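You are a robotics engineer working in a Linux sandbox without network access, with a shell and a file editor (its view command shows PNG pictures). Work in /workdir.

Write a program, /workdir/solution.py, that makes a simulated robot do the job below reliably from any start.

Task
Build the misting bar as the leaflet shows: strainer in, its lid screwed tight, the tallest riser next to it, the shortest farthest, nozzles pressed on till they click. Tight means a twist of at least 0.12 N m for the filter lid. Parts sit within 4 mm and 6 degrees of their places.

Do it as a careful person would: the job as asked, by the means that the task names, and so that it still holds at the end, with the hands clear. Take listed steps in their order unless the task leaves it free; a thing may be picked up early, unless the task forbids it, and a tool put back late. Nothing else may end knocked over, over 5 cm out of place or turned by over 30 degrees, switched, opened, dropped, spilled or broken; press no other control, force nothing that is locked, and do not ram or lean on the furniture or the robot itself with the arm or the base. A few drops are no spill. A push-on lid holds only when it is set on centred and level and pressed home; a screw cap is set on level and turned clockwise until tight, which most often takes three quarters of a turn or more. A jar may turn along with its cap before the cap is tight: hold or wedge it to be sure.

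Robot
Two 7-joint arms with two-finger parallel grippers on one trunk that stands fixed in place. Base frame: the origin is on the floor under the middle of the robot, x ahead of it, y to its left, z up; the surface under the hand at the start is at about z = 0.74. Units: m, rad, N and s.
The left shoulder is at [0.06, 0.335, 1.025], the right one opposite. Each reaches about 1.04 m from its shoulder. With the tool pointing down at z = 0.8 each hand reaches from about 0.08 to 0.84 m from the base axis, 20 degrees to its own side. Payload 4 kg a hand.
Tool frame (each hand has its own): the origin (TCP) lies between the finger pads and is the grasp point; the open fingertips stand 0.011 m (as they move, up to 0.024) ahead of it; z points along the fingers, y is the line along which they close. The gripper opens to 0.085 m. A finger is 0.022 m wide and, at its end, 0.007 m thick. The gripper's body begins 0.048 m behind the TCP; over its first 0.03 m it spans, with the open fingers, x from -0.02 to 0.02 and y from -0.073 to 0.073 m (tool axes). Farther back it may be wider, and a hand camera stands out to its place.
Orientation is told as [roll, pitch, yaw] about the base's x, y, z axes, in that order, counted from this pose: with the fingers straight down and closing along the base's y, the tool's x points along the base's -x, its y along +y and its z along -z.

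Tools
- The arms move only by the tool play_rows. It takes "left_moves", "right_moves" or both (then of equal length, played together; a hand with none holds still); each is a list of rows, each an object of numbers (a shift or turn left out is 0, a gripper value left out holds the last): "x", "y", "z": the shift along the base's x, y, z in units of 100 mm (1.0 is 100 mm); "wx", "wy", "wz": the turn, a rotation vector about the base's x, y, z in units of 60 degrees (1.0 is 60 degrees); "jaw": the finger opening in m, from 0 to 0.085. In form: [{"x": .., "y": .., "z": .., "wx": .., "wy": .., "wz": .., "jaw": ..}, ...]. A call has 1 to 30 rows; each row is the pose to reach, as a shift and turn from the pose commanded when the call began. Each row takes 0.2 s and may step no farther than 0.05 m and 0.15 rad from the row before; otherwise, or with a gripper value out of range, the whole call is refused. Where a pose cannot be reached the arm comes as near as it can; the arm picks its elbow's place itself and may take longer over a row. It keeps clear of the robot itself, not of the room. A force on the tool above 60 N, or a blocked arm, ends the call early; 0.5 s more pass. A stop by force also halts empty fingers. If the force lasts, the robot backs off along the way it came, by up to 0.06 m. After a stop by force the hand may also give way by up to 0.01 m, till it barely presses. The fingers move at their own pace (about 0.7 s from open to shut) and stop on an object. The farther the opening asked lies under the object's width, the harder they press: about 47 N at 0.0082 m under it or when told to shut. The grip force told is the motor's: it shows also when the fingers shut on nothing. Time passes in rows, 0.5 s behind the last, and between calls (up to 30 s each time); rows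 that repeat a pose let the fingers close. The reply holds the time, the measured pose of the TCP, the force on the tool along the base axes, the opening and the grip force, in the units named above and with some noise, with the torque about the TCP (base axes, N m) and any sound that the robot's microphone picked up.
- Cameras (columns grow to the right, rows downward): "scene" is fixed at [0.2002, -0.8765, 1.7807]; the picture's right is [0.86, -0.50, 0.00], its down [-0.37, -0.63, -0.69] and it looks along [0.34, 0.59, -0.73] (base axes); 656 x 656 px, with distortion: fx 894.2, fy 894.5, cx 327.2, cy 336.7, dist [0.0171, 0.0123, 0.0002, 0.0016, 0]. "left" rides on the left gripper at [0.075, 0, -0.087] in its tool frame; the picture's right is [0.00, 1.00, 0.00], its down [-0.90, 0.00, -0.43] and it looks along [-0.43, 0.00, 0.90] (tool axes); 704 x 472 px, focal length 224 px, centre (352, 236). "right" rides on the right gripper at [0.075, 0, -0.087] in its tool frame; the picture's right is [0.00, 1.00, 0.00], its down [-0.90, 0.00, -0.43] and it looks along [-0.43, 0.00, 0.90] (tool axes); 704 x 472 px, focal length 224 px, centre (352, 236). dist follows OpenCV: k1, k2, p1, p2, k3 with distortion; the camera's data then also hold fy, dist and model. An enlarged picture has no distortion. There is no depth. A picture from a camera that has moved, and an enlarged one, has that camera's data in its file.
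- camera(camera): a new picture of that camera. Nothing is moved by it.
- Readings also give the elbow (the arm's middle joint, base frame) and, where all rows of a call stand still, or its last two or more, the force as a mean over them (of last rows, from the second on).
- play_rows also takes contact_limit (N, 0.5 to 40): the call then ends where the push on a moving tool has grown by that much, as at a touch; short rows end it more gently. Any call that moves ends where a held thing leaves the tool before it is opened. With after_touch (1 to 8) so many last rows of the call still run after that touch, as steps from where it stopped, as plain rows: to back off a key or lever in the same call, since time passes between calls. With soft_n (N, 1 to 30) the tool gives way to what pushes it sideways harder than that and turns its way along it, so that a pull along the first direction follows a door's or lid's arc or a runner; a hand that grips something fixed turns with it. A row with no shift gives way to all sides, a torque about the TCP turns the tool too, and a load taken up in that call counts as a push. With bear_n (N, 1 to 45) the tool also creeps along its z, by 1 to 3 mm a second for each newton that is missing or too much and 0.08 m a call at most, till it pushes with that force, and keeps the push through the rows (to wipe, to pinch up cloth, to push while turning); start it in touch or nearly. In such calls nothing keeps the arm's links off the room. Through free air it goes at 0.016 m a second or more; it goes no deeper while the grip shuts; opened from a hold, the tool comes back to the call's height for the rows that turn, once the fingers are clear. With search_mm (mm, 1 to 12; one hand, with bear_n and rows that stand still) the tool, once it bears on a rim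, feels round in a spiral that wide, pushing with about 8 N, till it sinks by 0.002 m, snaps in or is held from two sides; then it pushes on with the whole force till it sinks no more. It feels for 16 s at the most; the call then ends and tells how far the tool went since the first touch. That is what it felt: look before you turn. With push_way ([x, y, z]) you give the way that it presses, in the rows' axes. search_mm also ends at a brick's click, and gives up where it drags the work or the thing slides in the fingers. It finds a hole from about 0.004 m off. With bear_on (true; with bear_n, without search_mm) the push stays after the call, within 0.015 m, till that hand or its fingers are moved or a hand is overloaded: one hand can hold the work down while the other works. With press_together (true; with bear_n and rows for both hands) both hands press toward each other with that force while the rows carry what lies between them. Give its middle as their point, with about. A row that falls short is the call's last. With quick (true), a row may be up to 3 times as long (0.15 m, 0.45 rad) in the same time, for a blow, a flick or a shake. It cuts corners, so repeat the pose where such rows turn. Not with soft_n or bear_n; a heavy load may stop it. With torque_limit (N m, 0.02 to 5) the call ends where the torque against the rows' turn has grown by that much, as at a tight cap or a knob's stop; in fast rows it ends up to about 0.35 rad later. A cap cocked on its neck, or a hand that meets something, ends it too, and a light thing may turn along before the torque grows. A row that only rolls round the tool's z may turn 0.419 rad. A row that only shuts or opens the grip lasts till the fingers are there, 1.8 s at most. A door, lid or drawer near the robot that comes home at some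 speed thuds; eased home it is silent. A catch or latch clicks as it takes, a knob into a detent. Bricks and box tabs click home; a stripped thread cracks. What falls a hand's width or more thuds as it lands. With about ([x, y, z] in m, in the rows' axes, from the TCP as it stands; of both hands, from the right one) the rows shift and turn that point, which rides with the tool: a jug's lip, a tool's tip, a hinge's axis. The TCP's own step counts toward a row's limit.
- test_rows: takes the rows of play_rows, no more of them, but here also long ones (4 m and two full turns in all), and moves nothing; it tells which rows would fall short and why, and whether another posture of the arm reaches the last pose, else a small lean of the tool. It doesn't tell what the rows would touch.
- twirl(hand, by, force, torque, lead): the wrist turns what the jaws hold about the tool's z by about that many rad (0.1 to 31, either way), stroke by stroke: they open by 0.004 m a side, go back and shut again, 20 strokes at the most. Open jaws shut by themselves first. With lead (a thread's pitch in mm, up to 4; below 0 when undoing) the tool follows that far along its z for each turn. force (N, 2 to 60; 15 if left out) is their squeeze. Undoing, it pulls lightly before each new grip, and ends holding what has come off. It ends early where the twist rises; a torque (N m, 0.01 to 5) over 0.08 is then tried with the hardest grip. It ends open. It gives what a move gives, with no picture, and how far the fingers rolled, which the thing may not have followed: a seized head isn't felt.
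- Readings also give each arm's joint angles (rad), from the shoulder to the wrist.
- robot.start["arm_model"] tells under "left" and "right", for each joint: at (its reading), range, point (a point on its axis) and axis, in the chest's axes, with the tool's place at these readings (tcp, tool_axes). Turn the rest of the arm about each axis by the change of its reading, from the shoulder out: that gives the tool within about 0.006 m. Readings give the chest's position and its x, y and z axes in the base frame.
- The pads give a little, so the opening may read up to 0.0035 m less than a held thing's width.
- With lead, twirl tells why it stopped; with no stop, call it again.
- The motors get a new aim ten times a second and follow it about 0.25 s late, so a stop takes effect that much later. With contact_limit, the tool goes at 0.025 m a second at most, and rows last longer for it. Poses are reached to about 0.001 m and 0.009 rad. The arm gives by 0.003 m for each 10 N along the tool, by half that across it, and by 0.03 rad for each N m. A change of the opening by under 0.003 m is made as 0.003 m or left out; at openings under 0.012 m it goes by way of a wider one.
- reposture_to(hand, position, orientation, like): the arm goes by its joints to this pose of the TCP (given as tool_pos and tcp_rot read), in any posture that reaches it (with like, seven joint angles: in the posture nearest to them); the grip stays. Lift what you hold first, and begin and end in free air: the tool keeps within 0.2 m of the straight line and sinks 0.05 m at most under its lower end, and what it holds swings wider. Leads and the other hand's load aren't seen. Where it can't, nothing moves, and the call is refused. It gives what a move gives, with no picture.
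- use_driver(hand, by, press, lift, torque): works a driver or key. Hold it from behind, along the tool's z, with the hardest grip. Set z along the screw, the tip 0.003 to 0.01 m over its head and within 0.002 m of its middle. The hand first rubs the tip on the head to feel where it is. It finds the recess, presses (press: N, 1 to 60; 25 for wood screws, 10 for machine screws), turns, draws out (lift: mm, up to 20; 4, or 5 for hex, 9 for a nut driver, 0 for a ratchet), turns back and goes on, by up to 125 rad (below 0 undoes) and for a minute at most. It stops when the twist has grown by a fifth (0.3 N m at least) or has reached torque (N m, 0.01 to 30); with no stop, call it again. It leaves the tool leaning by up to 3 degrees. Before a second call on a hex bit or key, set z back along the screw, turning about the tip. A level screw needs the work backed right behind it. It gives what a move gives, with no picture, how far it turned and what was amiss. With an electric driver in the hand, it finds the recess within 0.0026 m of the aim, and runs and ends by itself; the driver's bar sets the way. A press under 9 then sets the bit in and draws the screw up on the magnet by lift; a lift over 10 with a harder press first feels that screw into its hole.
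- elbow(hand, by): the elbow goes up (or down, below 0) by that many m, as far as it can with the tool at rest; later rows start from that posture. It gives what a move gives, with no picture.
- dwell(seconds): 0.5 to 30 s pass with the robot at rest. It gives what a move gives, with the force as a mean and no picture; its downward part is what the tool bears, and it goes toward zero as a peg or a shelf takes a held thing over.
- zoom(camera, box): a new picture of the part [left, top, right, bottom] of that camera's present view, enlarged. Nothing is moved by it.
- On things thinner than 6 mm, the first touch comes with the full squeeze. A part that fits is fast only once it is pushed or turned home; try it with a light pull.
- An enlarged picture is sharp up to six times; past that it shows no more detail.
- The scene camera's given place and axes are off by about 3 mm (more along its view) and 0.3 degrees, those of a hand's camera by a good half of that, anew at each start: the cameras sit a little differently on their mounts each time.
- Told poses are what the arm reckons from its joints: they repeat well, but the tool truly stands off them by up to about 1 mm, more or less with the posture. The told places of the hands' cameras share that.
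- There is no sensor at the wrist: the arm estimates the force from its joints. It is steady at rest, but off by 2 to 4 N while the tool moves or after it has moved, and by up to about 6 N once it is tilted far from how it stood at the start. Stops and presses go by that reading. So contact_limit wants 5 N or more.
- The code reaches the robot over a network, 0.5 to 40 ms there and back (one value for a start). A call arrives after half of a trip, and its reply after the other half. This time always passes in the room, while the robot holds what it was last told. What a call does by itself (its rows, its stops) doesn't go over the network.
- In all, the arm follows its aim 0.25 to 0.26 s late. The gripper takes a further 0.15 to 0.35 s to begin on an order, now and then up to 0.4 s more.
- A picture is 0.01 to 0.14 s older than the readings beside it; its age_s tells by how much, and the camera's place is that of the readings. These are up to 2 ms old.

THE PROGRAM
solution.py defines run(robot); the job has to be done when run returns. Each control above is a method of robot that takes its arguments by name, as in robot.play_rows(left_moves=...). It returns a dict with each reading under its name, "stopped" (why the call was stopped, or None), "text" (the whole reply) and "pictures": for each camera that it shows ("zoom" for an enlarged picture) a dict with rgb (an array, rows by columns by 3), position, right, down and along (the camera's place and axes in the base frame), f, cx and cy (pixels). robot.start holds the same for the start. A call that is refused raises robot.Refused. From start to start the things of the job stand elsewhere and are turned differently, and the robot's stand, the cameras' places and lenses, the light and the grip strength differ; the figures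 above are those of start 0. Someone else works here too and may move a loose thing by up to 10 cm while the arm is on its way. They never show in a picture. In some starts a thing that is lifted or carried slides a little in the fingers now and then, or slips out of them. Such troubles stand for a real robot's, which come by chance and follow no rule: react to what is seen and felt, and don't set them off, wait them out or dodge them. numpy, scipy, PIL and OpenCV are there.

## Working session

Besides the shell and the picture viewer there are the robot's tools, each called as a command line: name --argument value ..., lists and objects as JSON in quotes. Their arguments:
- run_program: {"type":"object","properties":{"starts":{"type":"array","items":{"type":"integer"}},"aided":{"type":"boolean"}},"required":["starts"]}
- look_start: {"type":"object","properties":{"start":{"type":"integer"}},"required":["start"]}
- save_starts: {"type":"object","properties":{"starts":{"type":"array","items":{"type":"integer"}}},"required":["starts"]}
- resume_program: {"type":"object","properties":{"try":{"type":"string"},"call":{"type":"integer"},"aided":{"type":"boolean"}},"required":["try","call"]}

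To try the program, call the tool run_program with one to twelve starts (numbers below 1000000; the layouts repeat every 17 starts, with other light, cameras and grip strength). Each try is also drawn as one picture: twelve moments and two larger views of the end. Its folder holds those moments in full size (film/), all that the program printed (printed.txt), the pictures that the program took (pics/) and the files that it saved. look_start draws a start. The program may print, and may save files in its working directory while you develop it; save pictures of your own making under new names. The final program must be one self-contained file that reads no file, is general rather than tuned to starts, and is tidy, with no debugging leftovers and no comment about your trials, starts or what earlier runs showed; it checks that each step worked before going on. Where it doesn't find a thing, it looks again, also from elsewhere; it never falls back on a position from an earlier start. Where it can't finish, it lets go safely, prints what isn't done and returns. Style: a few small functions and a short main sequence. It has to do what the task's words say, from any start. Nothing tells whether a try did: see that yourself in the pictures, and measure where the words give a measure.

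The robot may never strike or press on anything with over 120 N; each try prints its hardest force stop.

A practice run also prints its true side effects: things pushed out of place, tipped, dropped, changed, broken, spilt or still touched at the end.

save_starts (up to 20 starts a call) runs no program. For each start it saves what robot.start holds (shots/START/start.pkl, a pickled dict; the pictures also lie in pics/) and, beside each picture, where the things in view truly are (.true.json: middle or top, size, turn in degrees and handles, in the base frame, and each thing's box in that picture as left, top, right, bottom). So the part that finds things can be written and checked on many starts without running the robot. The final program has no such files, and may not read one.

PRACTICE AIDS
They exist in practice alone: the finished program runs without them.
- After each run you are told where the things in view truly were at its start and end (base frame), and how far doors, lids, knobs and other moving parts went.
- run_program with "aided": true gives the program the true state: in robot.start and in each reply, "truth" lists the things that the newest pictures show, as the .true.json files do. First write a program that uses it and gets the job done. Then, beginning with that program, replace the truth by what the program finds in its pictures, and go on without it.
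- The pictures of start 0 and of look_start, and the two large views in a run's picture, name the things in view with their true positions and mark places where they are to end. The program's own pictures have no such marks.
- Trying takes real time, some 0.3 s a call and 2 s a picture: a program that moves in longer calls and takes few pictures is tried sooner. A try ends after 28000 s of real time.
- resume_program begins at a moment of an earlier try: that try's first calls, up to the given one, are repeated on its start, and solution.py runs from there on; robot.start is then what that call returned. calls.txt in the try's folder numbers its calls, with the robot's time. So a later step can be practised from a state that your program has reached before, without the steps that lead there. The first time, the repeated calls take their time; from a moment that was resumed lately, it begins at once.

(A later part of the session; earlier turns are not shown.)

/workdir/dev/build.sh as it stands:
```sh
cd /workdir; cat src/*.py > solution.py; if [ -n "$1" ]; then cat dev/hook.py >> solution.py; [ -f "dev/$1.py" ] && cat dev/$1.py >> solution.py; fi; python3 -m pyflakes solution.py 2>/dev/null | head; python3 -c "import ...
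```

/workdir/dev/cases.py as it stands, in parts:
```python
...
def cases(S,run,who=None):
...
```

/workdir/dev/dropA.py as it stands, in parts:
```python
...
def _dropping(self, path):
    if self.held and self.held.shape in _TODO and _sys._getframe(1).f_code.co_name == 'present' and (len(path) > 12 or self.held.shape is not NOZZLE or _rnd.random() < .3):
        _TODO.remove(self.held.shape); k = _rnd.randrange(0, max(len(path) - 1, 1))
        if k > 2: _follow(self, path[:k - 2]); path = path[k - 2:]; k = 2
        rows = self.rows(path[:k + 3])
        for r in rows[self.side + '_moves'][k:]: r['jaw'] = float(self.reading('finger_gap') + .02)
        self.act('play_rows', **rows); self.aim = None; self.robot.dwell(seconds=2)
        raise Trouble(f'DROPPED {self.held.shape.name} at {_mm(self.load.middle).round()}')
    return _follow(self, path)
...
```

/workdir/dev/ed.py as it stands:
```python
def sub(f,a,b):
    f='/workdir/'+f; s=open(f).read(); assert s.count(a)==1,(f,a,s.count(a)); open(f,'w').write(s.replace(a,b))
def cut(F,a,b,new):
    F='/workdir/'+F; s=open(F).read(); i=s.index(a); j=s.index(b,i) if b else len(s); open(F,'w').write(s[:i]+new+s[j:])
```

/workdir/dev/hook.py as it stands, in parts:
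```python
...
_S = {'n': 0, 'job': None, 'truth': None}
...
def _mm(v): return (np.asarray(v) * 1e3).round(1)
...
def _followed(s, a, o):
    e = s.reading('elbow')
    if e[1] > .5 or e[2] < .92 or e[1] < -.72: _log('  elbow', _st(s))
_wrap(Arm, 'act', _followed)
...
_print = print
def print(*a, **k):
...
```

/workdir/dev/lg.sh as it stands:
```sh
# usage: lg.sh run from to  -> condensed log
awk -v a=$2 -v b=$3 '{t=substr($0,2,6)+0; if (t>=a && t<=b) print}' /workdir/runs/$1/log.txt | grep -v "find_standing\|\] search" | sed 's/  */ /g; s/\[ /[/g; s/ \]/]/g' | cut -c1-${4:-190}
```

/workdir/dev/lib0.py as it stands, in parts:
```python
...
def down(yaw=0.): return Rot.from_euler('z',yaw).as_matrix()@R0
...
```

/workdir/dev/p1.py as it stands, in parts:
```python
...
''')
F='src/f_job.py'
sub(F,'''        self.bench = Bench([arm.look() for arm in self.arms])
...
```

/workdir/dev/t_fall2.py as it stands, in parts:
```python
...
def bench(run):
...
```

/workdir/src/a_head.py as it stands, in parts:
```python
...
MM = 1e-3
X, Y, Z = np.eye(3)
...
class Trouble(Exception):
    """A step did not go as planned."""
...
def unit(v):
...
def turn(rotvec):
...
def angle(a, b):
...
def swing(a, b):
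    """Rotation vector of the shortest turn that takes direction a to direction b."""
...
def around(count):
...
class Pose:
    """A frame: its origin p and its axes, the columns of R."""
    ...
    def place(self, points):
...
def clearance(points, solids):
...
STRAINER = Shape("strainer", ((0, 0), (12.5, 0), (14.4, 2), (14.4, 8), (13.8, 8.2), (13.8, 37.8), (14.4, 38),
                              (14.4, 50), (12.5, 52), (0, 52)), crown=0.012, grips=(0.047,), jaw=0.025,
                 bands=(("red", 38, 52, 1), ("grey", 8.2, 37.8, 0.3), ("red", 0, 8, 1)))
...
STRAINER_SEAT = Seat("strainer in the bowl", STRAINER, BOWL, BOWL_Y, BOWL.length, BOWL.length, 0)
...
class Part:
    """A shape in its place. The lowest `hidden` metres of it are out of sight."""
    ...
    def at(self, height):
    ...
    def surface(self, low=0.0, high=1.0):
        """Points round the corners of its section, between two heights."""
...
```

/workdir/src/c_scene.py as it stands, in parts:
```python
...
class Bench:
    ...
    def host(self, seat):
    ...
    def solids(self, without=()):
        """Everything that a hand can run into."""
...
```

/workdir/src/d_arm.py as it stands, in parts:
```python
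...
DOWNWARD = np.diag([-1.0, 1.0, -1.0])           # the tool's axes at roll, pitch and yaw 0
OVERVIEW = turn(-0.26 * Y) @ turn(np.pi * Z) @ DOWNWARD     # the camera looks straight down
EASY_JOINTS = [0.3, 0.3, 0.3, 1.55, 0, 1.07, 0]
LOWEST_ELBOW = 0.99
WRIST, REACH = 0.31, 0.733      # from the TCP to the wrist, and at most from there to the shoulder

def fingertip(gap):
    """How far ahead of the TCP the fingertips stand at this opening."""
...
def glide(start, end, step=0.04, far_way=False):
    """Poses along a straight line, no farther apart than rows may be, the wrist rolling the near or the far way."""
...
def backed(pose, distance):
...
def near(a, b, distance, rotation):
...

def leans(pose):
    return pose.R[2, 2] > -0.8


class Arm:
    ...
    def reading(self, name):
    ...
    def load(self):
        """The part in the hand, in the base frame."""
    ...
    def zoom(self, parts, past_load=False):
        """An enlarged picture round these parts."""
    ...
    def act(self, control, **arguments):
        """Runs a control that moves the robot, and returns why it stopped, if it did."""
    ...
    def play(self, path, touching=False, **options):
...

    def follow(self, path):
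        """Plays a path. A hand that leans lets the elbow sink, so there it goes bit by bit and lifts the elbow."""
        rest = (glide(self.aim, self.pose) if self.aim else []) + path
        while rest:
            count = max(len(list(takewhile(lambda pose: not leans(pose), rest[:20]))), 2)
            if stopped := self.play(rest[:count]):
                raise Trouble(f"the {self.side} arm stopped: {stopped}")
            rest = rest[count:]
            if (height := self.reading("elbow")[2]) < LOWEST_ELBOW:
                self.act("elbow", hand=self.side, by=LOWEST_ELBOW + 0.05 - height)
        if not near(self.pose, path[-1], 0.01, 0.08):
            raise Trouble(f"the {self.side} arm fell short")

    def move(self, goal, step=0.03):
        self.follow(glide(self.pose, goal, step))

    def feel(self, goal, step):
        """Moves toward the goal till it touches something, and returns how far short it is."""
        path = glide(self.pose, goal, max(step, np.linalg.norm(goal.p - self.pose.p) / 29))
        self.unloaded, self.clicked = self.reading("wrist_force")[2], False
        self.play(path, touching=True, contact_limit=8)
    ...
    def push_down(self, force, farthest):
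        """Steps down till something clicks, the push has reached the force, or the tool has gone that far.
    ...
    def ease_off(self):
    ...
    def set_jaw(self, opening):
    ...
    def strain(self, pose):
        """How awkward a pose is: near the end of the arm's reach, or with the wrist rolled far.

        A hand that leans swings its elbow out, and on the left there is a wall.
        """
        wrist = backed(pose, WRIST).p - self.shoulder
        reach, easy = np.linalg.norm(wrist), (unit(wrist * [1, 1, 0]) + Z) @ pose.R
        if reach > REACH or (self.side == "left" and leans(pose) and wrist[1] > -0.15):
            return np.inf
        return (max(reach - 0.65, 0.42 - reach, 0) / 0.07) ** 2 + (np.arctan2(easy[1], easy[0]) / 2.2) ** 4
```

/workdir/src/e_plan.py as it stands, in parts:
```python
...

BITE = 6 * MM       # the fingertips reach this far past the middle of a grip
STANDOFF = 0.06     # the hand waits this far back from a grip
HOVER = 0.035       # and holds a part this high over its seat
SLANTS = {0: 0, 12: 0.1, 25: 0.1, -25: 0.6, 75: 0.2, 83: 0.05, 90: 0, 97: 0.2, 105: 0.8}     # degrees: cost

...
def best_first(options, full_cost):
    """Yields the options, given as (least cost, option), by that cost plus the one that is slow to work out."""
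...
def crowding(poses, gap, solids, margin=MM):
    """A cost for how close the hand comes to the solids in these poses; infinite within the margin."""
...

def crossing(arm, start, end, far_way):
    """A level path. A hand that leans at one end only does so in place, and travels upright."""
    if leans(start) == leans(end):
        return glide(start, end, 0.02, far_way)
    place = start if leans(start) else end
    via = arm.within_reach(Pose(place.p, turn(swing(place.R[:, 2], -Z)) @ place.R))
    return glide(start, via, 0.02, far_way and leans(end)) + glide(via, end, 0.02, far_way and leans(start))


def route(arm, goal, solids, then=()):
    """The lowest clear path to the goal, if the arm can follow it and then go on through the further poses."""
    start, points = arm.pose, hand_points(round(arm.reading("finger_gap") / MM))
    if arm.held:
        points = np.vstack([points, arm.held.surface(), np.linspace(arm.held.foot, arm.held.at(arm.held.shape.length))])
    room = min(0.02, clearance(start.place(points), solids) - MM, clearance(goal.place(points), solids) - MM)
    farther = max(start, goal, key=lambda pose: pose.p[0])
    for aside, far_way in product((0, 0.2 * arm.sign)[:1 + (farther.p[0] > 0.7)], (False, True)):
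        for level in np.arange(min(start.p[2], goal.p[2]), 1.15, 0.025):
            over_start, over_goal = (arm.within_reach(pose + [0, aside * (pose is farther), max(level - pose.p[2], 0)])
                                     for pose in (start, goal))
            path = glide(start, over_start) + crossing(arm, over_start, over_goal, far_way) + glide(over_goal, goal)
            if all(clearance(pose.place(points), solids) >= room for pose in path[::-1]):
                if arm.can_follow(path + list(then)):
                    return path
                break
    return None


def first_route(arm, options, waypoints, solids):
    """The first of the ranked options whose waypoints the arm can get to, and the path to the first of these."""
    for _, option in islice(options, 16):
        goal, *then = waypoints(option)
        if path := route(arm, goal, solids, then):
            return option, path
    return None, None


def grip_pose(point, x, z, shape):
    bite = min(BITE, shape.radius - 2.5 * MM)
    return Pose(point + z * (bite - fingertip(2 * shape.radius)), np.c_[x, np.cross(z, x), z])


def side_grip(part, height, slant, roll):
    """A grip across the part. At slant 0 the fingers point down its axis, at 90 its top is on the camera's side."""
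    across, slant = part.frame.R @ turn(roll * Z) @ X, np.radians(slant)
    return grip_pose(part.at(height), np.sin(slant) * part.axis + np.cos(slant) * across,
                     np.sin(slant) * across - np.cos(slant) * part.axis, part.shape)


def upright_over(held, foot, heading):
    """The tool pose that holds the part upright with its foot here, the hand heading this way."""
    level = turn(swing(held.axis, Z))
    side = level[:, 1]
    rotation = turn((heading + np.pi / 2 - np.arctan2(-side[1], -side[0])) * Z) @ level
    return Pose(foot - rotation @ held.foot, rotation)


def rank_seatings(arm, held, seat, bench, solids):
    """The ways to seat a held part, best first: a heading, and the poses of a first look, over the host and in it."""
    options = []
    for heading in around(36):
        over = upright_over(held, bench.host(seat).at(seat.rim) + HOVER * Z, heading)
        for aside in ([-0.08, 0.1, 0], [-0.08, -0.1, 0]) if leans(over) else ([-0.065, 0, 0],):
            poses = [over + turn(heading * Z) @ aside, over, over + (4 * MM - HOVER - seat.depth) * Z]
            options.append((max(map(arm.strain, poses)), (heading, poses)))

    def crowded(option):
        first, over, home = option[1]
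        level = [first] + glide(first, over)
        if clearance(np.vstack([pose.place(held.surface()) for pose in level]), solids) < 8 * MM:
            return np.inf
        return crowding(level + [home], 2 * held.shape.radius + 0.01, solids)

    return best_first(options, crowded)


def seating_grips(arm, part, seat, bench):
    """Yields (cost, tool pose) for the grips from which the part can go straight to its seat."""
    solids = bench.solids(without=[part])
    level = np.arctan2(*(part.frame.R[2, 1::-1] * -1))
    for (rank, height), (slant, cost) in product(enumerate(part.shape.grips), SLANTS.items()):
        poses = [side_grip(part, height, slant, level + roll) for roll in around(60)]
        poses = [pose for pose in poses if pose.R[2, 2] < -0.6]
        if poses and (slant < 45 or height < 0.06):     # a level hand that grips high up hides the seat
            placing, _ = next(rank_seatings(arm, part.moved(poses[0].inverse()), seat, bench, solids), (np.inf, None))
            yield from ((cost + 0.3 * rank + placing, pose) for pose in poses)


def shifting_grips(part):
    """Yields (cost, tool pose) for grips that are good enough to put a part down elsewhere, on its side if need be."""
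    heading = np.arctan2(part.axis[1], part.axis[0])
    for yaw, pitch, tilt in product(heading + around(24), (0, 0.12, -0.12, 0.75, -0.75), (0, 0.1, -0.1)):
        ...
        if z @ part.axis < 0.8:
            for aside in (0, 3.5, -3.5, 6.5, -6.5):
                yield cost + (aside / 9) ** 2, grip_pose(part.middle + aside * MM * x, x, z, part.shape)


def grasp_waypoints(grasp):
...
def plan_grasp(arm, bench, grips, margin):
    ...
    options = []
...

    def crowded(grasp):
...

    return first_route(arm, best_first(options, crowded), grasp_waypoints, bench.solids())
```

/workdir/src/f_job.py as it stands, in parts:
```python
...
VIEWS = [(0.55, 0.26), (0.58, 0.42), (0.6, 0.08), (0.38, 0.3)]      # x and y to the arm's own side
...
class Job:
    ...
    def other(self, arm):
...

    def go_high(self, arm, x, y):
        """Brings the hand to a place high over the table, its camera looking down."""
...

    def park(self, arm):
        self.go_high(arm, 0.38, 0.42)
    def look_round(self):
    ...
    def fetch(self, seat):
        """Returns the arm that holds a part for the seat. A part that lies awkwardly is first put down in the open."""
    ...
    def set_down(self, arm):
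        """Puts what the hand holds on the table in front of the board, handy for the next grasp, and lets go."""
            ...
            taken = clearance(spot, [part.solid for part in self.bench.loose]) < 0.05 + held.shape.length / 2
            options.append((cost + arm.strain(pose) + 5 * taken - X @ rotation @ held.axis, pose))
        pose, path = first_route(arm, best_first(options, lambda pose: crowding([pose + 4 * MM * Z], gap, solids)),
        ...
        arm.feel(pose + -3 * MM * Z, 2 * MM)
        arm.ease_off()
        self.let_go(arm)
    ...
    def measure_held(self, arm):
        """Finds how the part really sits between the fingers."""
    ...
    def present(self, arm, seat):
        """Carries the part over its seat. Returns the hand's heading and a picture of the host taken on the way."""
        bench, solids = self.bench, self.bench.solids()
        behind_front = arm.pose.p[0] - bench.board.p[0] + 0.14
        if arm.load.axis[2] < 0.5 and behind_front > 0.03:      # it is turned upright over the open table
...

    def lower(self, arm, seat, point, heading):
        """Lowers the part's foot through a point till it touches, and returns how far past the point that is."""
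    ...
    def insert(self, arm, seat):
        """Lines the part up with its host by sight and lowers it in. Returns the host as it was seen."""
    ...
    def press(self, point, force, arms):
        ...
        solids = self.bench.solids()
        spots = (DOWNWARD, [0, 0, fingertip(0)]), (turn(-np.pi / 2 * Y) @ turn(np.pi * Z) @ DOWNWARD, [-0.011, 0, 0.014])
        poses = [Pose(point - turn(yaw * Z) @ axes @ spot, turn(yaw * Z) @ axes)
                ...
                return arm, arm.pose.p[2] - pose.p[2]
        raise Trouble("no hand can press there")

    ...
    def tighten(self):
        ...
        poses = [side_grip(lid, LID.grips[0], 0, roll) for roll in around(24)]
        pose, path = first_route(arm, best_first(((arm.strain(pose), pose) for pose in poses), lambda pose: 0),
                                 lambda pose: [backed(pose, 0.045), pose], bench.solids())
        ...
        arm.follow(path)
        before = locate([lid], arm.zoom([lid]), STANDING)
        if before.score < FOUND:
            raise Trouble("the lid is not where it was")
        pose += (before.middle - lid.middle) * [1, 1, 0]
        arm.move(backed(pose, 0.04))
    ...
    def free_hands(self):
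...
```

```bash
cd /workdir; python3 - <<'E'
import sys; sys.path.insert(0,'dev')
from ed import *
sub('src/d_arm.py','''EASY_JOINTS = [0.3, 0.3, 0.3, 1.55, 0, 1.07, 0]
LOWEST_ELBOW = 0.99
''','''LEVEL = turn(-np.pi / 2 * Y) @ turn(np.pi * Z) @ DOWNWARD   # the fingers point ahead, the camera is on top
UPRIGHT_JOINTS, LEVEL_JOINTS = [0.3, 0.3, 0.3, 1.55, 0, 1.07, 0], [0.2, 0.9, 0, 2.2, 0, -1.5, 0]    # the elbow is high
''')
sub('src/d_arm.py','''def leans(pose):
    return pose.R[2, 2] > -0.8
''','''def is_level(pose):
    return pose.R[2, 2] > -0.55
''')
cut('src/d_arm.py','    def follow(self','    def move(self','''    def follow(self, path):
        path = (glide(self.aim, self.pose) if self.aim else []) + path
        for first in range(0, len(path), 20):
            if stopped := self.play(path[first:first + 20]):
                raise Trouble(f"the {self.side} arm stopped: {stopped}")
        if not near(self.pose, path[-1], 0.01, 0.08):
            raise Trouble(f"the {self.side} arm fell short")

    def reposture(self, goal):
        """Goes by the joints to a pose high over the table, ending with the elbow up and the wrist unwound."""
        if self.pose.p[2] < 0.99:
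            self.move(Pose(np.r_[self.pose.p[:2] - 0.03 * X[:2], 1.0], self.pose.R))
        stopped = self.act("reposture_to", hand=self.side, position=goal.p.tolist(),
                           orientation=Rotation.from_matrix(goal.R @ DOWNWARD).as_euler("xyz").tolist(),
                           like=LEVEL_JOINTS if is_level(goal) else UPRIGHT_JOINTS)
        self.aim = None
        if stopped:
            raise Trouble(f"the {self.side} arm stopped: {stopped}")

''')
sub('src/d_arm.py','''(self.side == "left" and leans(pose) and wrist[1] > -0.15)''','''(self.side == "left" and pose.R[2, 2] > -0.8 and wrist[1] > -0.15)''')
cut('src/e_plan.py','def crossing(','def route(','')
sub('src/e_plan.py','crossing(arm, over_start, over_goal, far_way)','glide(over_start, over_goal, 0.02, far_way)')
cut('src/e_plan.py','def first_route(','def grip_pose(','')
sub('src/e_plan.py','if leans(over) else','if is_level(over) else')
sub('src/e_plan.py','''    return first_route(arm, best_first(options, crowded), grasp_waypoints, bench.solids())
''','''    for _, grasp in islice(best_first(options, crowded), CHOICES):
        goal, *then = grasp_waypoints(grasp)
        if path := route(arm, goal, bench.solids(), then):
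            return grasp, path
    return None, None


''')
sub('src/e_plan.py','''SLANTS = {''','''CHOICES = 16        # so many of the best options are tested for reach
SLANTS = {''')
cut('src/f_job.py','    def go_high(','    def park(','''    def travel(self, arm, goal, then=()):
        """Takes a clear path to the goal, if there is one from which the arm can go on through the further poses."""
        path = self.bench and route(arm, goal, self.bench.solids(), then)
        if path:
            arm.follow(path)
        return bool(path)

    def set_posture(self, arm, level):
        """Turns the hand level or upright. Rows would swing the elbow down to the table, so this goes by the joints."""
        if level != is_level(arm.pose):
            if level:
                self.go_high(arm, *VIEWS[0])
                arm.reposture(Pose(np.array([0.64, 0.26 * arm.sign, 1.05]), LEVEL))
            else:
                self.travel(arm, Pose(np.array([0.64, 0.26 * arm.sign, 1.05]), LEVEL))
                arm.reposture(Pose(np.array([0.55, 0.26 * arm.sign, 1.05]), OVERVIEW))

    def approach(self, arm, options):
        """Goes to the first pose of the best ranked list of poses that the arm can follow, and returns that list."""
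        for _, poses in islice(options, CHOICES):
            self.set_posture(arm, is_level(poses[0]))
            if self.travel(arm, poses[0], poses[1:]):
                return poses
        return None

    def go_high(self, arm, x, y):
        """Brings the hand to a place high over the table, its camera looking down."""
        self.set_posture(arm, level=False)
        goal = Pose(np.array([x, y * arm.sign, 1.05]), OVERVIEW)
        there = near(arm.pose, goal, 0.005, 0.03) or self.travel(arm, goal)
        if not there or abs(arm.reading("joint angles") - UPRIGHT_JOINTS)[2:].max() > 1.5:
            arm.reposture(goal)

''')
# seatings as plain pose lists
cut('src/e_plan.py','def upright_over(','def seating_grips(','''def upright_over(held, foot, heading):
    """The tool pose that holds the part upright with its foot here, the hand heading this way."""
    level = Pose(0 * Z, turn(swing(held.axis, Z)))
    rotation = turn((heading - heading_of(level)) * Z) @ level.R
    return Pose(foot - rotation @ held.foot, rotation)


def heading_of(pose):
    """The way that a level hand points; for an upright one, the side that its camera is on."""
    return np.arctan2(pose.R[0, 1], -pose.R[1, 1])


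def rank_seatings(arm, held, seat, bench, solids):
    """The ways to seat a held part, best first, each as the poses of a first look, over the host and in it."""
    options = []
    for heading in around(36):
        over = upright_over(held, bench.host(seat).at(seat.rim) + HOVER * Z, heading)
        for aside in ([-0.08, 0.1, 0], [-0.08, -0.1, 0]) if is_level(over) else ([-0.065, 0, 0],):
            poses = [over + turn(heading * Z) @ aside, over, over + (4 * MM - HOVER - seat.depth) * Z]
            options.append((max(map(arm.strain, poses)), poses))

    def crowded(poses):
        first, over, home = poses
        level = [first] + glide(first, over)
        if clearance(np.vstack([pose.place(held.surface()) for pose in level]), solids) < 8 * MM:
            return np.inf
        return crowding(level + [home], 2 * held.shape.radius + 0.01, solids)

    return best_first(options, crowded)


''')
cut('src/f_job.py','        bench, solids = self.bench, self.bench.solids()\n        behind_front','    def lower(','''        poses = self.approach(arm, rank_seatings(arm, arm.held, seat, self.bench, self.bench.solids()))
        if not poses:
            raise Trouble(f"there is no way to bring the {seat.shape.name} to its seat")
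        self.measure_held(arm)
        return heading_of(poses[0]), arm.zoom([self.bench.host(seat)], past_load=True)

''')
cut('src/f_job.py','            options.append((cost + arm.strain(pose) + 5','        arm.ease_off()','''            cost += arm.strain(pose) + 5 * taken - X @ rotation @ held.axis
            options.append((cost, [pose + 0.04 * Z, pose]))
        poses = self.approach(arm, best_first(options, lambda way: crowding([way[1] + 4 * MM * Z], gap, solids)))
        if not poses:
            raise Trouble(f"there is no way to put the {held.shape.name} down")
        arm.feel(poses[1] + -3 * MM * Z, 2 * MM)
''')
cut('src/f_job.py','        spots = (DOWNWARD','        raise Trouble("no hand can press','''        spots = (DOWNWARD, [0, 0, fingertip(0)]), (LEVEL, [-0.011, 0, 0.014])
        poses = [Pose(point - turn(yaw * Z) @ axes @ spot, turn(yaw * Z) @ axes)
                 for axes, spot in spots for yaw in around(24)]
        for arm in arms:
            self.park(self.other(arm))
            options = [(arm.strain(pose + 0.02 * Z) + angle(pose.R[:, 2], arm.pose.R[:, 2]), [pose + 0.025 * Z, pose])
                       for pose in poses]
            if way := self.approach(arm, best_first(options, lambda way: crowding([way[1] + 7 * MM * Z], 0, solids))):
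                arm.set_jaw(0)
                arm.push_down(force, arm.feel(way[1] + -8 * MM * Z, 2 * MM))
                return arm, arm.pose.p[2] - way[1].p[2]
''')
cut('src/f_job.py','        pose, path = first_route(arm, best_first(((arm.strain(pose), pose)','        before = locate','''        way = self.approach(arm, [(0, [backed(pose, 0.045), pose]) for pose in sorted(poses, key=arm.strain)])
        if not way:
            raise Trouble("there is no way to the lid")
''')
sub('src/f_job.py','        pose += (before.middle - lid.middle) * [1, 1, 0]','        pose = way[1] + (before.middle - lid.middle) * [1, 1, 0]')
E
grep -n "leans\|first_route\|EASY" src/*.py; python3 - <<'E'
import sys; sys.path.insert(0,'/workdir/dev')
from dbg import *
S=load('f')
def old(held,foot,heading):
    level=S.turn(S.swing(held.axis,S.Z)); side=level[:,1]
    return S.turn((heading+np.pi/2-np.arctan2(-side[1],-side[0]))*S.Z)@level
for ax in ([1,0,0],[0,0,-1],[.42,0,-.9],[-.42,0,-.9]):
    h=S.Part(S.NOZZLE,np.zeros(3),S.unit(np.array(ax,float)))
    P=S.upright_over(h,np.zeros(3),.7); print(np.abs(P.R-old(h,0,.7)).max().round(6),S.heading_of(P))
E
```

```text
src/c_scene.py:29:    """Guesses for a rod that lies as it seems, or leans along the line of sight; a list for each way round."""
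src/d_arm.py:195:        A hand that leans swings its elbow out, and on the left there is a wall.
0.0 0.7000000000000001
0.0 0.7000000000000003
0.0 0.6999999999999998
0.0 0.6999999999999995
```

```bash
cd /workdir; for f in A B C; do sed -i "s/_sys._getframe(1).f_code.co_name == 'present'/_sys._getframe(1).f_code.co_name == 'travel' and any(f.name == 'present' for f in _tb.extract_stack())/; s/(len(path) > 12 or self.held.shape is not NOZZLE or _rnd.random() < .3)/(self.held.shape is not NOZZLE or _rnd.random() < .6)/" dev/drop$f.py; done; sed -i "s/if e\[1\] > .5 or e\[2\] < .92 or e\[1\] < -.72/if e[1] > .52 or e[2] < 1.05 or e[1] < -.72/" dev/hook.py; sh dev/build.sh dbg
```

```text
1498 solution.py
```

run_program --starts '[1,14,13,5]' --aided true

```text
start 1: the program ran to its end; ended at 716 s after 503 calls; force stops 0; side effects: none; picture: runs/035_start1/film.png
truly, at the start (base frame, m): strainer middle [0.503, 0.223, 0.755], turned -95.0 degrees; tall riser middle [0.68, -0.217, 0.827], turned -90.0 degrees; medium riser middle [0.74, -0.217, 0.812], turned -90.0 degrees; short riser middle [0.62, -0.217, 0.797], turned -90.0 degrees; filter lid middle [0.728, 0.301, 0.769], turned 52.0 degrees; mist nozzle middle [0.584, -0.264, 0.762], turned 47.0 degrees; mist nozzle middle [0.686, -0.312, 0.762], turned 17.0 degrees; mist nozzle middle [0.728, -0.279, 0.762], turned 50.0 degrees; mist manifold middle [0.68, 0.0, 0.789], turned -90.0 degrees; green potting board middle [0.67, -0.002, 0.76], turned -90.0 degrees
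truly, at the end (base frame, m): tall riser middle [0.682, 0.014, 0.86], turned -68.0 degrees; medium riser middle [0.682, -0.051, 0.845], turned -79.0 degrees; short riser middle [0.683, -0.116, 0.83], turned -82.0 degrees; filter lid middle [0.682, 0.094, 0.829], turned 39.0 degrees; mist nozzle middle [0.682, -0.051, 0.903], turned -121.0 degrees; mist nozzle middle [0.682, 0.014, 0.933], turned -159.0 degrees; mist nozzle middle [0.683, -0.116, 0.873], turned -109.0 degrees
Trying again: the left arm stopped: stopped in row 6 (left hand): the held thing left the tool; the commanded pose is now the measured one
solution.py:1046: UserWarning: Gimbal lock detected. Setting third angle to zero since it is not possible to uniquely determine all angles.
  self.set_posture(arm, is_level(poses[0]))
Trying again: the filter lid is no longer where it was
Trying again: the right arm stopped: stopped in row 13 (right hand): the held thing left the tool; the commanded pose is now the measured one
The misting bar is built.

start 14: the program ran to its end; ended at 538 s after 561 calls; force stops 0; side effects: mist strainer is still touched; picture: runs/035_start14/film.png
truly, at the start (base frame, m): strainer middle [0.454, 0.253, 0.754], turned -97.0 degrees; tall riser middle [0.63, -0.167, 0.827], turned -90.0 degrees; medium riser middle [0.69, -0.167, 0.812], turned -90.0 degrees; short riser middle [0.57, -0.167, 0.797], turned -90.0 degrees; filter lid middle [0.687, 0.302, 0.769], turned -23.0 degrees; mist nozzle middle [0.567, -0.207, 0.762], turned -23.0 degrees; mist nozzle middle [0.71, -0.299, 0.751], turned 100.0 degrees; mist nozzle middle [0.79, -0.217, 0.751], turned -153.0 degrees; mist manifold middle [0.63, 0.05, 0.789], turned -90.0 degrees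; green potting board middle [0.62, 0.048, 0.76], turned -90.0 degrees
truly, at the end (base frame, m): strainer middle [0.161, -0.425, 0.755], turned -125.0 degrees; tall riser middle [0.63, -0.167, 0.827], turned -90.0 degrees; medium riser middle [0.69, -0.167, 0.812], turned -90.0 degrees; short riser middle [0.57, -0.167, 0.797], turned -90.0 degrees; filter lid middle [0.687, 0.302, 0.769], turned -23.0 degrees; mist nozzle middle [0.569, -0.206, 0.762], turned 12.0 degrees; mist nozzle middle [0.71, -0.299, 0.751], turned 100.0 degrees; mist nozzle middle [0.79, -0.217, 0.751], turned -153.0 degrees
Trying again: the left arm stopped: stopped in row 8 (left hand): the held thing left the tool; the commanded pose is now the measured one
Trying again: no strainer is in sight
Trying again: no strainer is in sight
Trying again: no strainer is in sight
Trying again: no strainer is in sight
Trying again: no strainer is in sight
Trying again: no strainer is in sight
Trying again: no strainer is in sight
Giving up: 8 tries have failed
Not done: strainer in the bowl, lid on the bowl, tall riser in its port, medium riser in its port, short riser in its port, nozzle on the tall riser, nozzle on the medium riser, nozzle on the short riser

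start 13: the program ran to its end; ended at 630 s after 412 calls; force stops 0; side effects: none; picture: runs/035_start13/film.png
truly, at the start (base frame, m): strainer middle [0.664, 0.252, 0.778], turned -169.0 degrees; tall riser middle [0.68, -0.217, 0.827], turned -90.0 degrees; medium riser middle [0.74, -0.217, 0.812], turned -90.0 degrees; short riser middle [0.62, -0.217, 0.797], turned -90.0 degrees; filter lid middle [0.783, 0.287, 0.769], turned -124.0 degrees; mist nozzle middle [0.663, -0.314, 0.762], turned -73.0 degrees; mist nozzle middle [0.714, -0.277, 0.762], turned -105.0 degrees; mist nozzle middle [0.788, -0.368, 0.75], turned -70.0 degrees; mist manifold middle [0.68, 0.0, 0.789], turned -90.0 degrees
truly, at the end (base frame, m): strainer middle [0.681, 0.094, 0.815], turned 23.0 degrees; tall riser middle [0.681, 0.013, 0.86], turned -71.0 degrees; medium riser middle [0.681, -0.052, 0.845], turned -81.0 degrees; short riser middle [0.681, -0.117, 0.83], turned -80.0 degrees; filter lid middle [0.681, 0.094, 0.829], turned -134.0 degrees; mist nozzle middle [0.681, 0.013, 0.933], turned 178.0 degrees; mist nozzle middle [0.681, -0.052, 0.904], turned -141.0 degrees; mist nozzle middle [0.681, -0.117, 0.873], turned -6.0 degrees
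Trying again: the strainer is no longer where it was
solution.py:1046: UserWarning: Gimbal lock detected. Setting third angle to zero since it is not possible to uniquely determine all angles.
  self.set_posture(arm, is_level(poses[0]))
The misting bar is built.

start 5: the program ran to its end; ended at 606 s after 425 calls; force stops 0; side effects: none; picture: runs/035_start5/film.png
truly, at the start (base frame, m): strainer middle [0.564, 0.309, 0.778], turned -112.0 degrees; tall riser middle [0.63, -0.117, 0.827], turned -90.0 degrees; medium riser middle [0.69, -0.117, 0.812], turned -90.0 degrees; short riser middle [0.57, -0.117, 0.797], turned -90.0 degrees; filter lid middle [0.706, 0.332, 0.769], turned 46.0 degrees; mist nozzle middle [0.558, -0.216, 0.762], turned 141.0 degrees; mist nozzle middle [0.651, -0.171, 0.762], turned 29.0 degrees; mist nozzle middle [0.7, -0.192, 0.766], turned -90.0 degrees; mist manifold middle [0.63, 0.099, 0.789], turned -90.0 degrees; green potting board middle [0.62, 0.098, 0.76], turned -90.0 degrees
truly, at the end (base frame, m): tall riser middle [0.63, 0.115, 0.86], turned -64.0 degrees; medium riser middle [0.631, 0.049, 0.845], turned -83.0 degrees; short riser middle [0.631, -0.016, 0.83], turned -81.0 degrees; filter lid middle [0.63, 0.194, 0.829], turned 35.0 degrees; mist nozzle middle [0.631, -0.016, 0.873], turned -109.0 degrees; mist nozzle middle [0.63, 0.115, 0.933], turned -148.0 degrees; mist nozzle middle [0.631, 0.049, 0.903], turned -79.0 degrees
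solution.py:1046: UserWarning: Gimbal lock detected. Setting third angle to zero since it is not possible to uniquely determine all angles.
  self.set_posture(arm, is_level(poses[0]))
The misting bar is built.
```

```bash
cd /workdir; python3 dev/sum.py 035; for s in 1 14; do echo == $s; sh dev/lg.sh 035_start$s 17 75 230 | grep -v "look_at nozzle\|look_at filter" | head -12; done;  sh dev/lg.sh 035_start1 75 800 200 | grep -B2 -A1 "left the tool; the commanded pose is now the measured one right" | head; grep -l "left the tool" runs/0[23]*/log.txt | tr '\n' ' '
```

```text
035_start1 elbow min 1191.0 lifts 0 lowerings str0 str1 lid0 lid1 tal1 med1 sho1 noz2 noz0 noz2 noz2 setdown 0 press 1 took-no 0 15.8] cpu 75.457813596
035_start13 elbow min 1142.0 lifts 0 lowerings str0 str1 lid1 tal1 med1 sho1 noz2 noz2 noz2 setdown 0 press 1 took-no 0 29.6] cpu 62.627551231
035_start14 elbow min 1365.0 lifts 0 lowerings str0 str0 str0 str0 str0 str0 str0 str0 setdown 0 press 0 took-no 0 7.8] cpu 179.579087455
035_start5 elbow min 1206.0 lifts 0 lowerings str1 lid1 tal1 med1 sho1 noz2 noz2 noz2 setdown 0 press 2 took-no 0 05.6] cpu 58.407504542
== 1
[29.5] fit#12 look_at strainer 0.85 foot [526.8 221.1 754.3] tilt 90.0 err [-2.1 0.5 -0.7] tilt 90
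[29.5] fit#13 look_at strainer 0.49 foot [480.4 227.9 775.4] tilt 117.0 err [0.2 1.3 8.6] tilt 90
[42.6] fit#19 look_at strainer 0.81 foot [530.5 219.5 754.3] tilt 90.0 err [1.6 -1.1 -0.7] tilt 90
[46.8] feel short 1.1 lat [-1.1 -0.1] F [0.7 -0.7 1.1] 
[49.8] act play_rows stopped in row 6 (left hand): the held thing left the tool; the commanded pose is now the measured one left p [483.7 225.8 807.7] q 0.64 0.71 0.71 1.90 -0.77 0.84 -2.52 F [1.6 -2.3 -2.6] gap 25.2 gf 0.1 elb [2
[49.8] >> Trying again: the left arm stopped: stopped in row 6 (left hand): the held thing left the tool; the commanded pose is now the measured one
[52.2] inspect
[52.2] install strainer in the bowl
[60.5] fit#20 look_at strainer 0.86 foot [527.1 232.5 754.2] tilt 90.0 err [-1.6 0.3 -0.8] tilt 90
[60.5] fit#21 look_at strainer 0.54 foot [480.9 241.3 774.] tilt 114.9 err [1.1 0.8 8.1] tilt 90
[74.5] fit#28 look_at strainer 0.83 foot [530.5 231.2 754.2] tilt 90.0 err [1.7 -1. -0.8] tilt 90
== 14
[29.5] fit#12 look_at strainer 0.54 foot [436.7 253.7 754.3] tilt 90.0 err [8.6 -2.3 0.3] tilt 90
[29.5] fit#13 look_at strainer 0.83 foot [481.8 248.5 754.3] tilt 90.0 err [2. -1.5 0.3] tilt 90
[42.6] fit#18 look_at strainer 0.82 foot [478.4 252.2 754.3] tilt 90.0 err [-1.4 2.2 0.3] tilt 90
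[47.0] feel short 0.7 lat [0.6 0.] F [0.6 1.2 0.7] 
[49.9] took True left p [433.2 259.1 806.5] q 0.58 0.62 0.68 2.08 -0.77 0.72 -2.39 F [0.5 -1.3 -0.1] gap 28.8 gf 18.6 elb [271. 201. 1365.] opening 44.8 tool tilt 6 beta 90
[52.2] act play_rows stopped in row 8 (left hand): the held thing left the tool; the commanded pose is now the measured one left p [460.8 259.4 865.] q 0.55 0.47 0.59 2.00 -0.51 0.75 -1.93 F [1.9 0. -0.3] gap 23.9 gf 0.1 elb [229.
[52.2] >> Trying again: the left arm stopped: stopped in row 8 (left hand): the held thing left the tool; the commanded pose is now the measured one
[55.0] inspect
[64.0] sits strainer in the bowl False 0.40 [631. 138.4 789.5] err [469.9 563.8 60.5] tilt 101
[73.4] sits strainer in the bowl False 0.63 [631.2 146.6 791.9] err [470.1 571.9 62.9] tilt 101
[73.4] install strainer in the bowl
[536.9] feel short 1.0 lat [-0.5 0.7] F [-0.6 -0.1 2.8] 
[539.9] took True right p [586.5 -268.8 815.] q 0.05 0.77 -0.10 1.51 0.09 0.87 1.21 F [-0.7 1.8 1.9] gap 20.5 gf 44.4 elb [353. -320. 1327.] opening 35.7 tool tilt 0 beta 90
[543.0] act play_rows stopped in row 13 (right hand): the held thing left the tool; the commanded pose is now the measured one right p [550.3 -260.5 1040.8] q 0.33 0.28 0.23 1.57 -0.04 1.04 -0.05 F [-
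[543.0] >> Trying again: the right arm stopped: stopped in row 13 (right hand): the held thing left the tool; the commanded pose is now the measured one
runs/022_start9/log.txt runs/023_start11/log.txt runs/023_start8/log.txt runs/024_start9/log.txt runs/025_start11/log.txt runs/025_start2/log.txt runs/025_start9/log.txt runs/026_start6/log.txt runs/029_start1/log.txt runs/029_start15/log.txt runs/035_start1/log.txt runs/035_start14/log.txt 
```

```bash
cd /workdir; python3 - <<'E'
import pickle,glob,numpy as np
np.set_printoptions(precision=0,suppress=True)
for d in sorted(glob.glob('runs/02[5-7]*/cases.pkl')+glob.glob('runs/03[25]*/cases.pkl')):
    C=pickle.load(open(d,'rb')); o=[]
    for c in C:
        if c['who']!='measure_held': continue
        n,f,a,h=c['guesses'][0]; F,A,s=c['out']; dd=(F-f)*1e3; ang=np.degrees(np.arccos(np.clip(a@A,-1,1)))
        if (np.linalg.norm(dd)>(7.5 if n=='nozzle' else 5.5) or ang>7): o.append(f"{n[:3]}@{c['t']:.0f} {dd} {ang:.0f}°")
    L=open(d.replace('cases.pkl','log.txt')).read()
    print(d[5:-10],'slips',L.count('>> Trying again: the left arm stopped')+L.count('>> Trying again: the right arm stopped')+L.count('slipped out'),'; '.join(o[:5]))
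E
```

```text
025_start11 slips 5 sho@338 [ -0.  -1. -10.] 2°
025_start14 slips 0 
025_start2 slips 1 
025_start9 slips 1 
026_start11 slips 0 noz@449 [-6. -5.  2.] 3°
026_start3 slips 0 
026_start4 slips 0 
026_start6 slips 1 
026_start7 slips 0 
026_start8 slips 0 
027_start10 slips 0 
027_start12 slips 0 
027_start13 slips 0 
027_start15 slips 0 
027_start16 slips 0 
027_start20 slips 0 
032_start12 slips 0 
032_start13 slips 0 
032_start17 slips 0 
032_start21 slips 0 
032_start23 slips 0 
032_start8 slips 0 
035_start1 slips 2 
035_start13 slips 0 
035_start14 slips 1 
035_start5 slips 0 fil@83 [ 3. -1.  5.] 0°
```

```bash
cd /workdir; for f in runs/022_start9 runs/023_start11 runs/023_start8 runs/024_start9 runs/025_start11 runs/025_start2 runs/025_start9 runs/026_start6 runs/035_start1; do echo == $f; grep "took True\|act .*left the tool\|slipped out" $f/log.txt | grep -B1 "left the tool\|slipped out" | grep -v "^--" | sed 's/  */ /g; s/act play_rows stopped in//; s/(.*measured one//; s/ q .*gap/ gap/; s/elb \[[^]]*\]//' | cut -c1-120 | head -10; done
```

```text
== runs/022_start9
[ 39.3]  row 6  left p [579.3 157. 852.7] gap 25.2 gf 0.1  
== runs/023_start11
[ 438.9] took True right p [ 640. -270.8 821.4] gap 20.4 gf 43.0  opening 35.9 tool tilt 0 beta 90
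[ 475.1] >> Trying again: the nozzle has slipped out
[ 476.5]  row 4  right p [666.6 -69.2 925.7] gap 0.0 gf 34.6  
== runs/023_start8
[ 432.2] took True right p [ 748.8 -313.2 815.3] gap 20.9 gf 41.5  opening 35.8 tool tilt 7 beta 97
[ 434.6]  row 8  right p [ 716. -243.7 920.3] gap 0.0 gf 32.5  : thud
== runs/024_start9
[ 41.7] took True left p [580.7 156.2 849.9] gap 28.8 gf 20.2  opening 44.8 tool tilt 12 beta 12
[ 43.3]  row 6  left p [611.9 119.2 915.6] gap 25.2 gf 0.0  
== runs/025_start11
[ 373.5] took True right p [ 626. -375.5 809.6] gap 20.4 gf 43.0  opening 35.9 tool tilt 0 beta 90
[ 377.4]  row 7  right p [ 539.8 -278.9 843.2] gap 0.0 gf 31.7  
[ 431.4]  row 4  right p [ 480.5 -226.3 792.9] gap 0.0 gf 32.9  
[ 634.9] took True right p [ 492.7 -321. 810.7] gap 19.9 gf 43.2  opening 35.9 tool tilt 0 beta 90
[ 646.4]  row 19  right p [567.8 94.5 976. ] gap 0.0 gf 34.6  : thud
[ 715.5] took True right p [ 641. -272.5 821.8] gap 19.9 gf 43.0  opening 35.9 tool tilt 0 beta 90
[ 719.5]  row 7  right p [ 539.7 -192.7 855.2] gap 0.0 gf 34.6  
[ 936.9] took True right p [ 732.5 -351.3 809.3] gap 27.9 gf 42.8  opening 44.0 tool tilt 0 beta 98
[ 969.9]  row 4  right p [ 495.4 -141. 793.5] gap 0.0 gf 32.0  
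== runs/025_start2
[ 566.1] took True right p [ 659.3 -155.4 823.3] gap 19.6 gf 40.4  opening 35.9 tool tilt 0 beta -90
[ 568.0]  row 7  right p [ 551.3 -148.3 833.5] gap 0.0 gf 32.7  
== runs/025_start9
[ 520.2] took True right p [ 773.7 -311.1 820.9] gap 20.4 gf 41.6  opening 35.7 tool tilt 6 beta 90
[ 527.0]  row 12  right p [ 698.6 -256.9 914.7] gap 0.0 gf 33.1  : thud
== runs/026_start6
[ 382.2] took True right p [ 597.8 -270.5 817.1] gap 20.4 gf 43.6  opening 35.8 tool tilt 0 beta 90
[ 387.9]  row 17  right p [555.2 15.9 940.7] gap 0.0 gf 35.2  : thud
== runs/035_start1
[ 49.8]  row 6  left p [483.7 225.8 807.7] gap 25.2 gf 0.1  
[ 539.9] took True right p [ 586.5 -268.8 815. ] gap 20.5 gf 44.4  opening 35.7 tool tilt 0 beta 90
[ 543.0]  row 13  right p [ 550.3 -260.5 1040.8] gap 0.0 gf 36.3  : thud
```

```bash
cd /workdir; python3 - <<'E'
import pickle,glob,numpy as np,collections
H=collections.defaultdict(list)
for d in sorted(glob.glob('runs/02[3-9]*/cases.pkl')+glob.glob('runs/03[0-5]*/cases.pkl')):
    C=pickle.load(open(d,'rb')); prev=None
    for c in C:
        if c['who']=='measure_held':
            n,f,a,h=c['guesses'][0]; F,A,s=c['out']
            H[n.split()[-1],prev in('insert','measure_held')].append((round((F-f)[2]*1e3),d[5:-10]))
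        prev=c['who']
for k,v in sorted(H.items()): print(k,sorted(collections.Counter(x for x,_ in v).items()),[ (x,r) for x,r in v if x<-4][:8])
E
```

```text
('lid', False) [(-3, 2), (-1, 5), (0, 9), (1, 8), (2, 8), (3, 1), (5, 2)] []
('lid', True) [(-4, 1), (-1, 4), (0, 33), (1, 14), (2, 3)] []
('nozzle', False) [(-2, 2), (-1, 10), (0, 24), (1, 20), (2, 22), (3, 3), (5, 1)] []
('nozzle', True) [(-1, 10), (0, 145), (1, 28), (2, 2), (4, 1)] []
('riser', False) [(-10, 1), (-5, 1), (-4, 1), (-2, 6), (-1, 33), (0, 68), (1, 6)] [(-10, '025_start11'), (-5, '029_start15')]
('riser', True) [(-2, 3), (-1, 38), (0, 67), (1, 9), (2, 1), (4, 2)] []
('strainer', False) [(-2, 2), (-1, 3), (0, 10), (1, 9), (2, 2), (3, 7), (4, 1), (5, 3)] []
('strainer', True) [(-2, 1), (-1, 2), (0, 29), (1, 7)] []
```

```bash
cd /workdir; python3 - <<'E'
import sys; sys.path.insert(0,'dev')
from ed import *
sub('src/d_arm.py','''LEVEL = turn(-np.pi / 2 * Y) @ turn(np.pi * Z) @ DOWNWARD   # the fingers point ahead, the camera is on top
''','''LEVEL = turn(-1.55 * Y) @ turn(np.pi * Z) @ DOWNWARD        # the fingers point ahead, the camera is on top
''')
sub('src/e_plan.py','''def grip_pose(point, x, z, shape):
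    bite = min(BITE, shape.radius - 2.5 * MM)
    return Pose(point + z * (bite - fingertip(2 * shape.radius)), np.c_[x, np.cross(z, x), z])
''','''def grip_pose(point, x, z, part):
    bite = min(BITE * (2 - abs(z @ part.axis)), part.shape.radius - 2.5 * MM)
    return Pose(point + z * (bite - fingertip(2 * part.shape.radius)), np.c_[x, np.cross(z, x), z])
''')
sub('src/e_plan.py','np.cos(slant) * part.axis, part.shape)','np.cos(slant) * part.axis, part)')
sub('src/e_plan.py','x, x, z, part.shape)','x, x, z, part)')
sub('src/e_plan.py','# the fingertips reach this far past the middle of a grip','# the fingertips reach this far past the middle of a grip, twice as far across a thick part')
E
cat > dev/x2.py <<'E'
def run(robot):
    global BITE
    job = Job(robot); _S['job'] = job; job.look_round(); out = []
    for k in range(12):
        firm = k % 2; BITE = (6 if firm else 3) * MM; object.__setattr__(STRAINER, 'jaw', 0 if firm else 0.025)
        try:
            job.free_hands(); arm = job.fetch(STRAINER_SEAT); g = f"{_mm(arm.reading('finger_gap'))}/{arm.reading('grasp_force'):.0f}"
            job.go_high(arm, 0.48, 0.26); job.set_down(arm); out.append(f"{'firm' if firm else 'light'} {g} ok")
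        except Trouble as e:
            out.append(f"{'firm' if firm else 'light'} {str(e)[-80:-40] if 'stopped' in str(e) else e}")
            if 'sight' in str(e): break
    _print('; '.join(out))
E
sh dev/build.sh x2
```

```text
1485 solution.py
```

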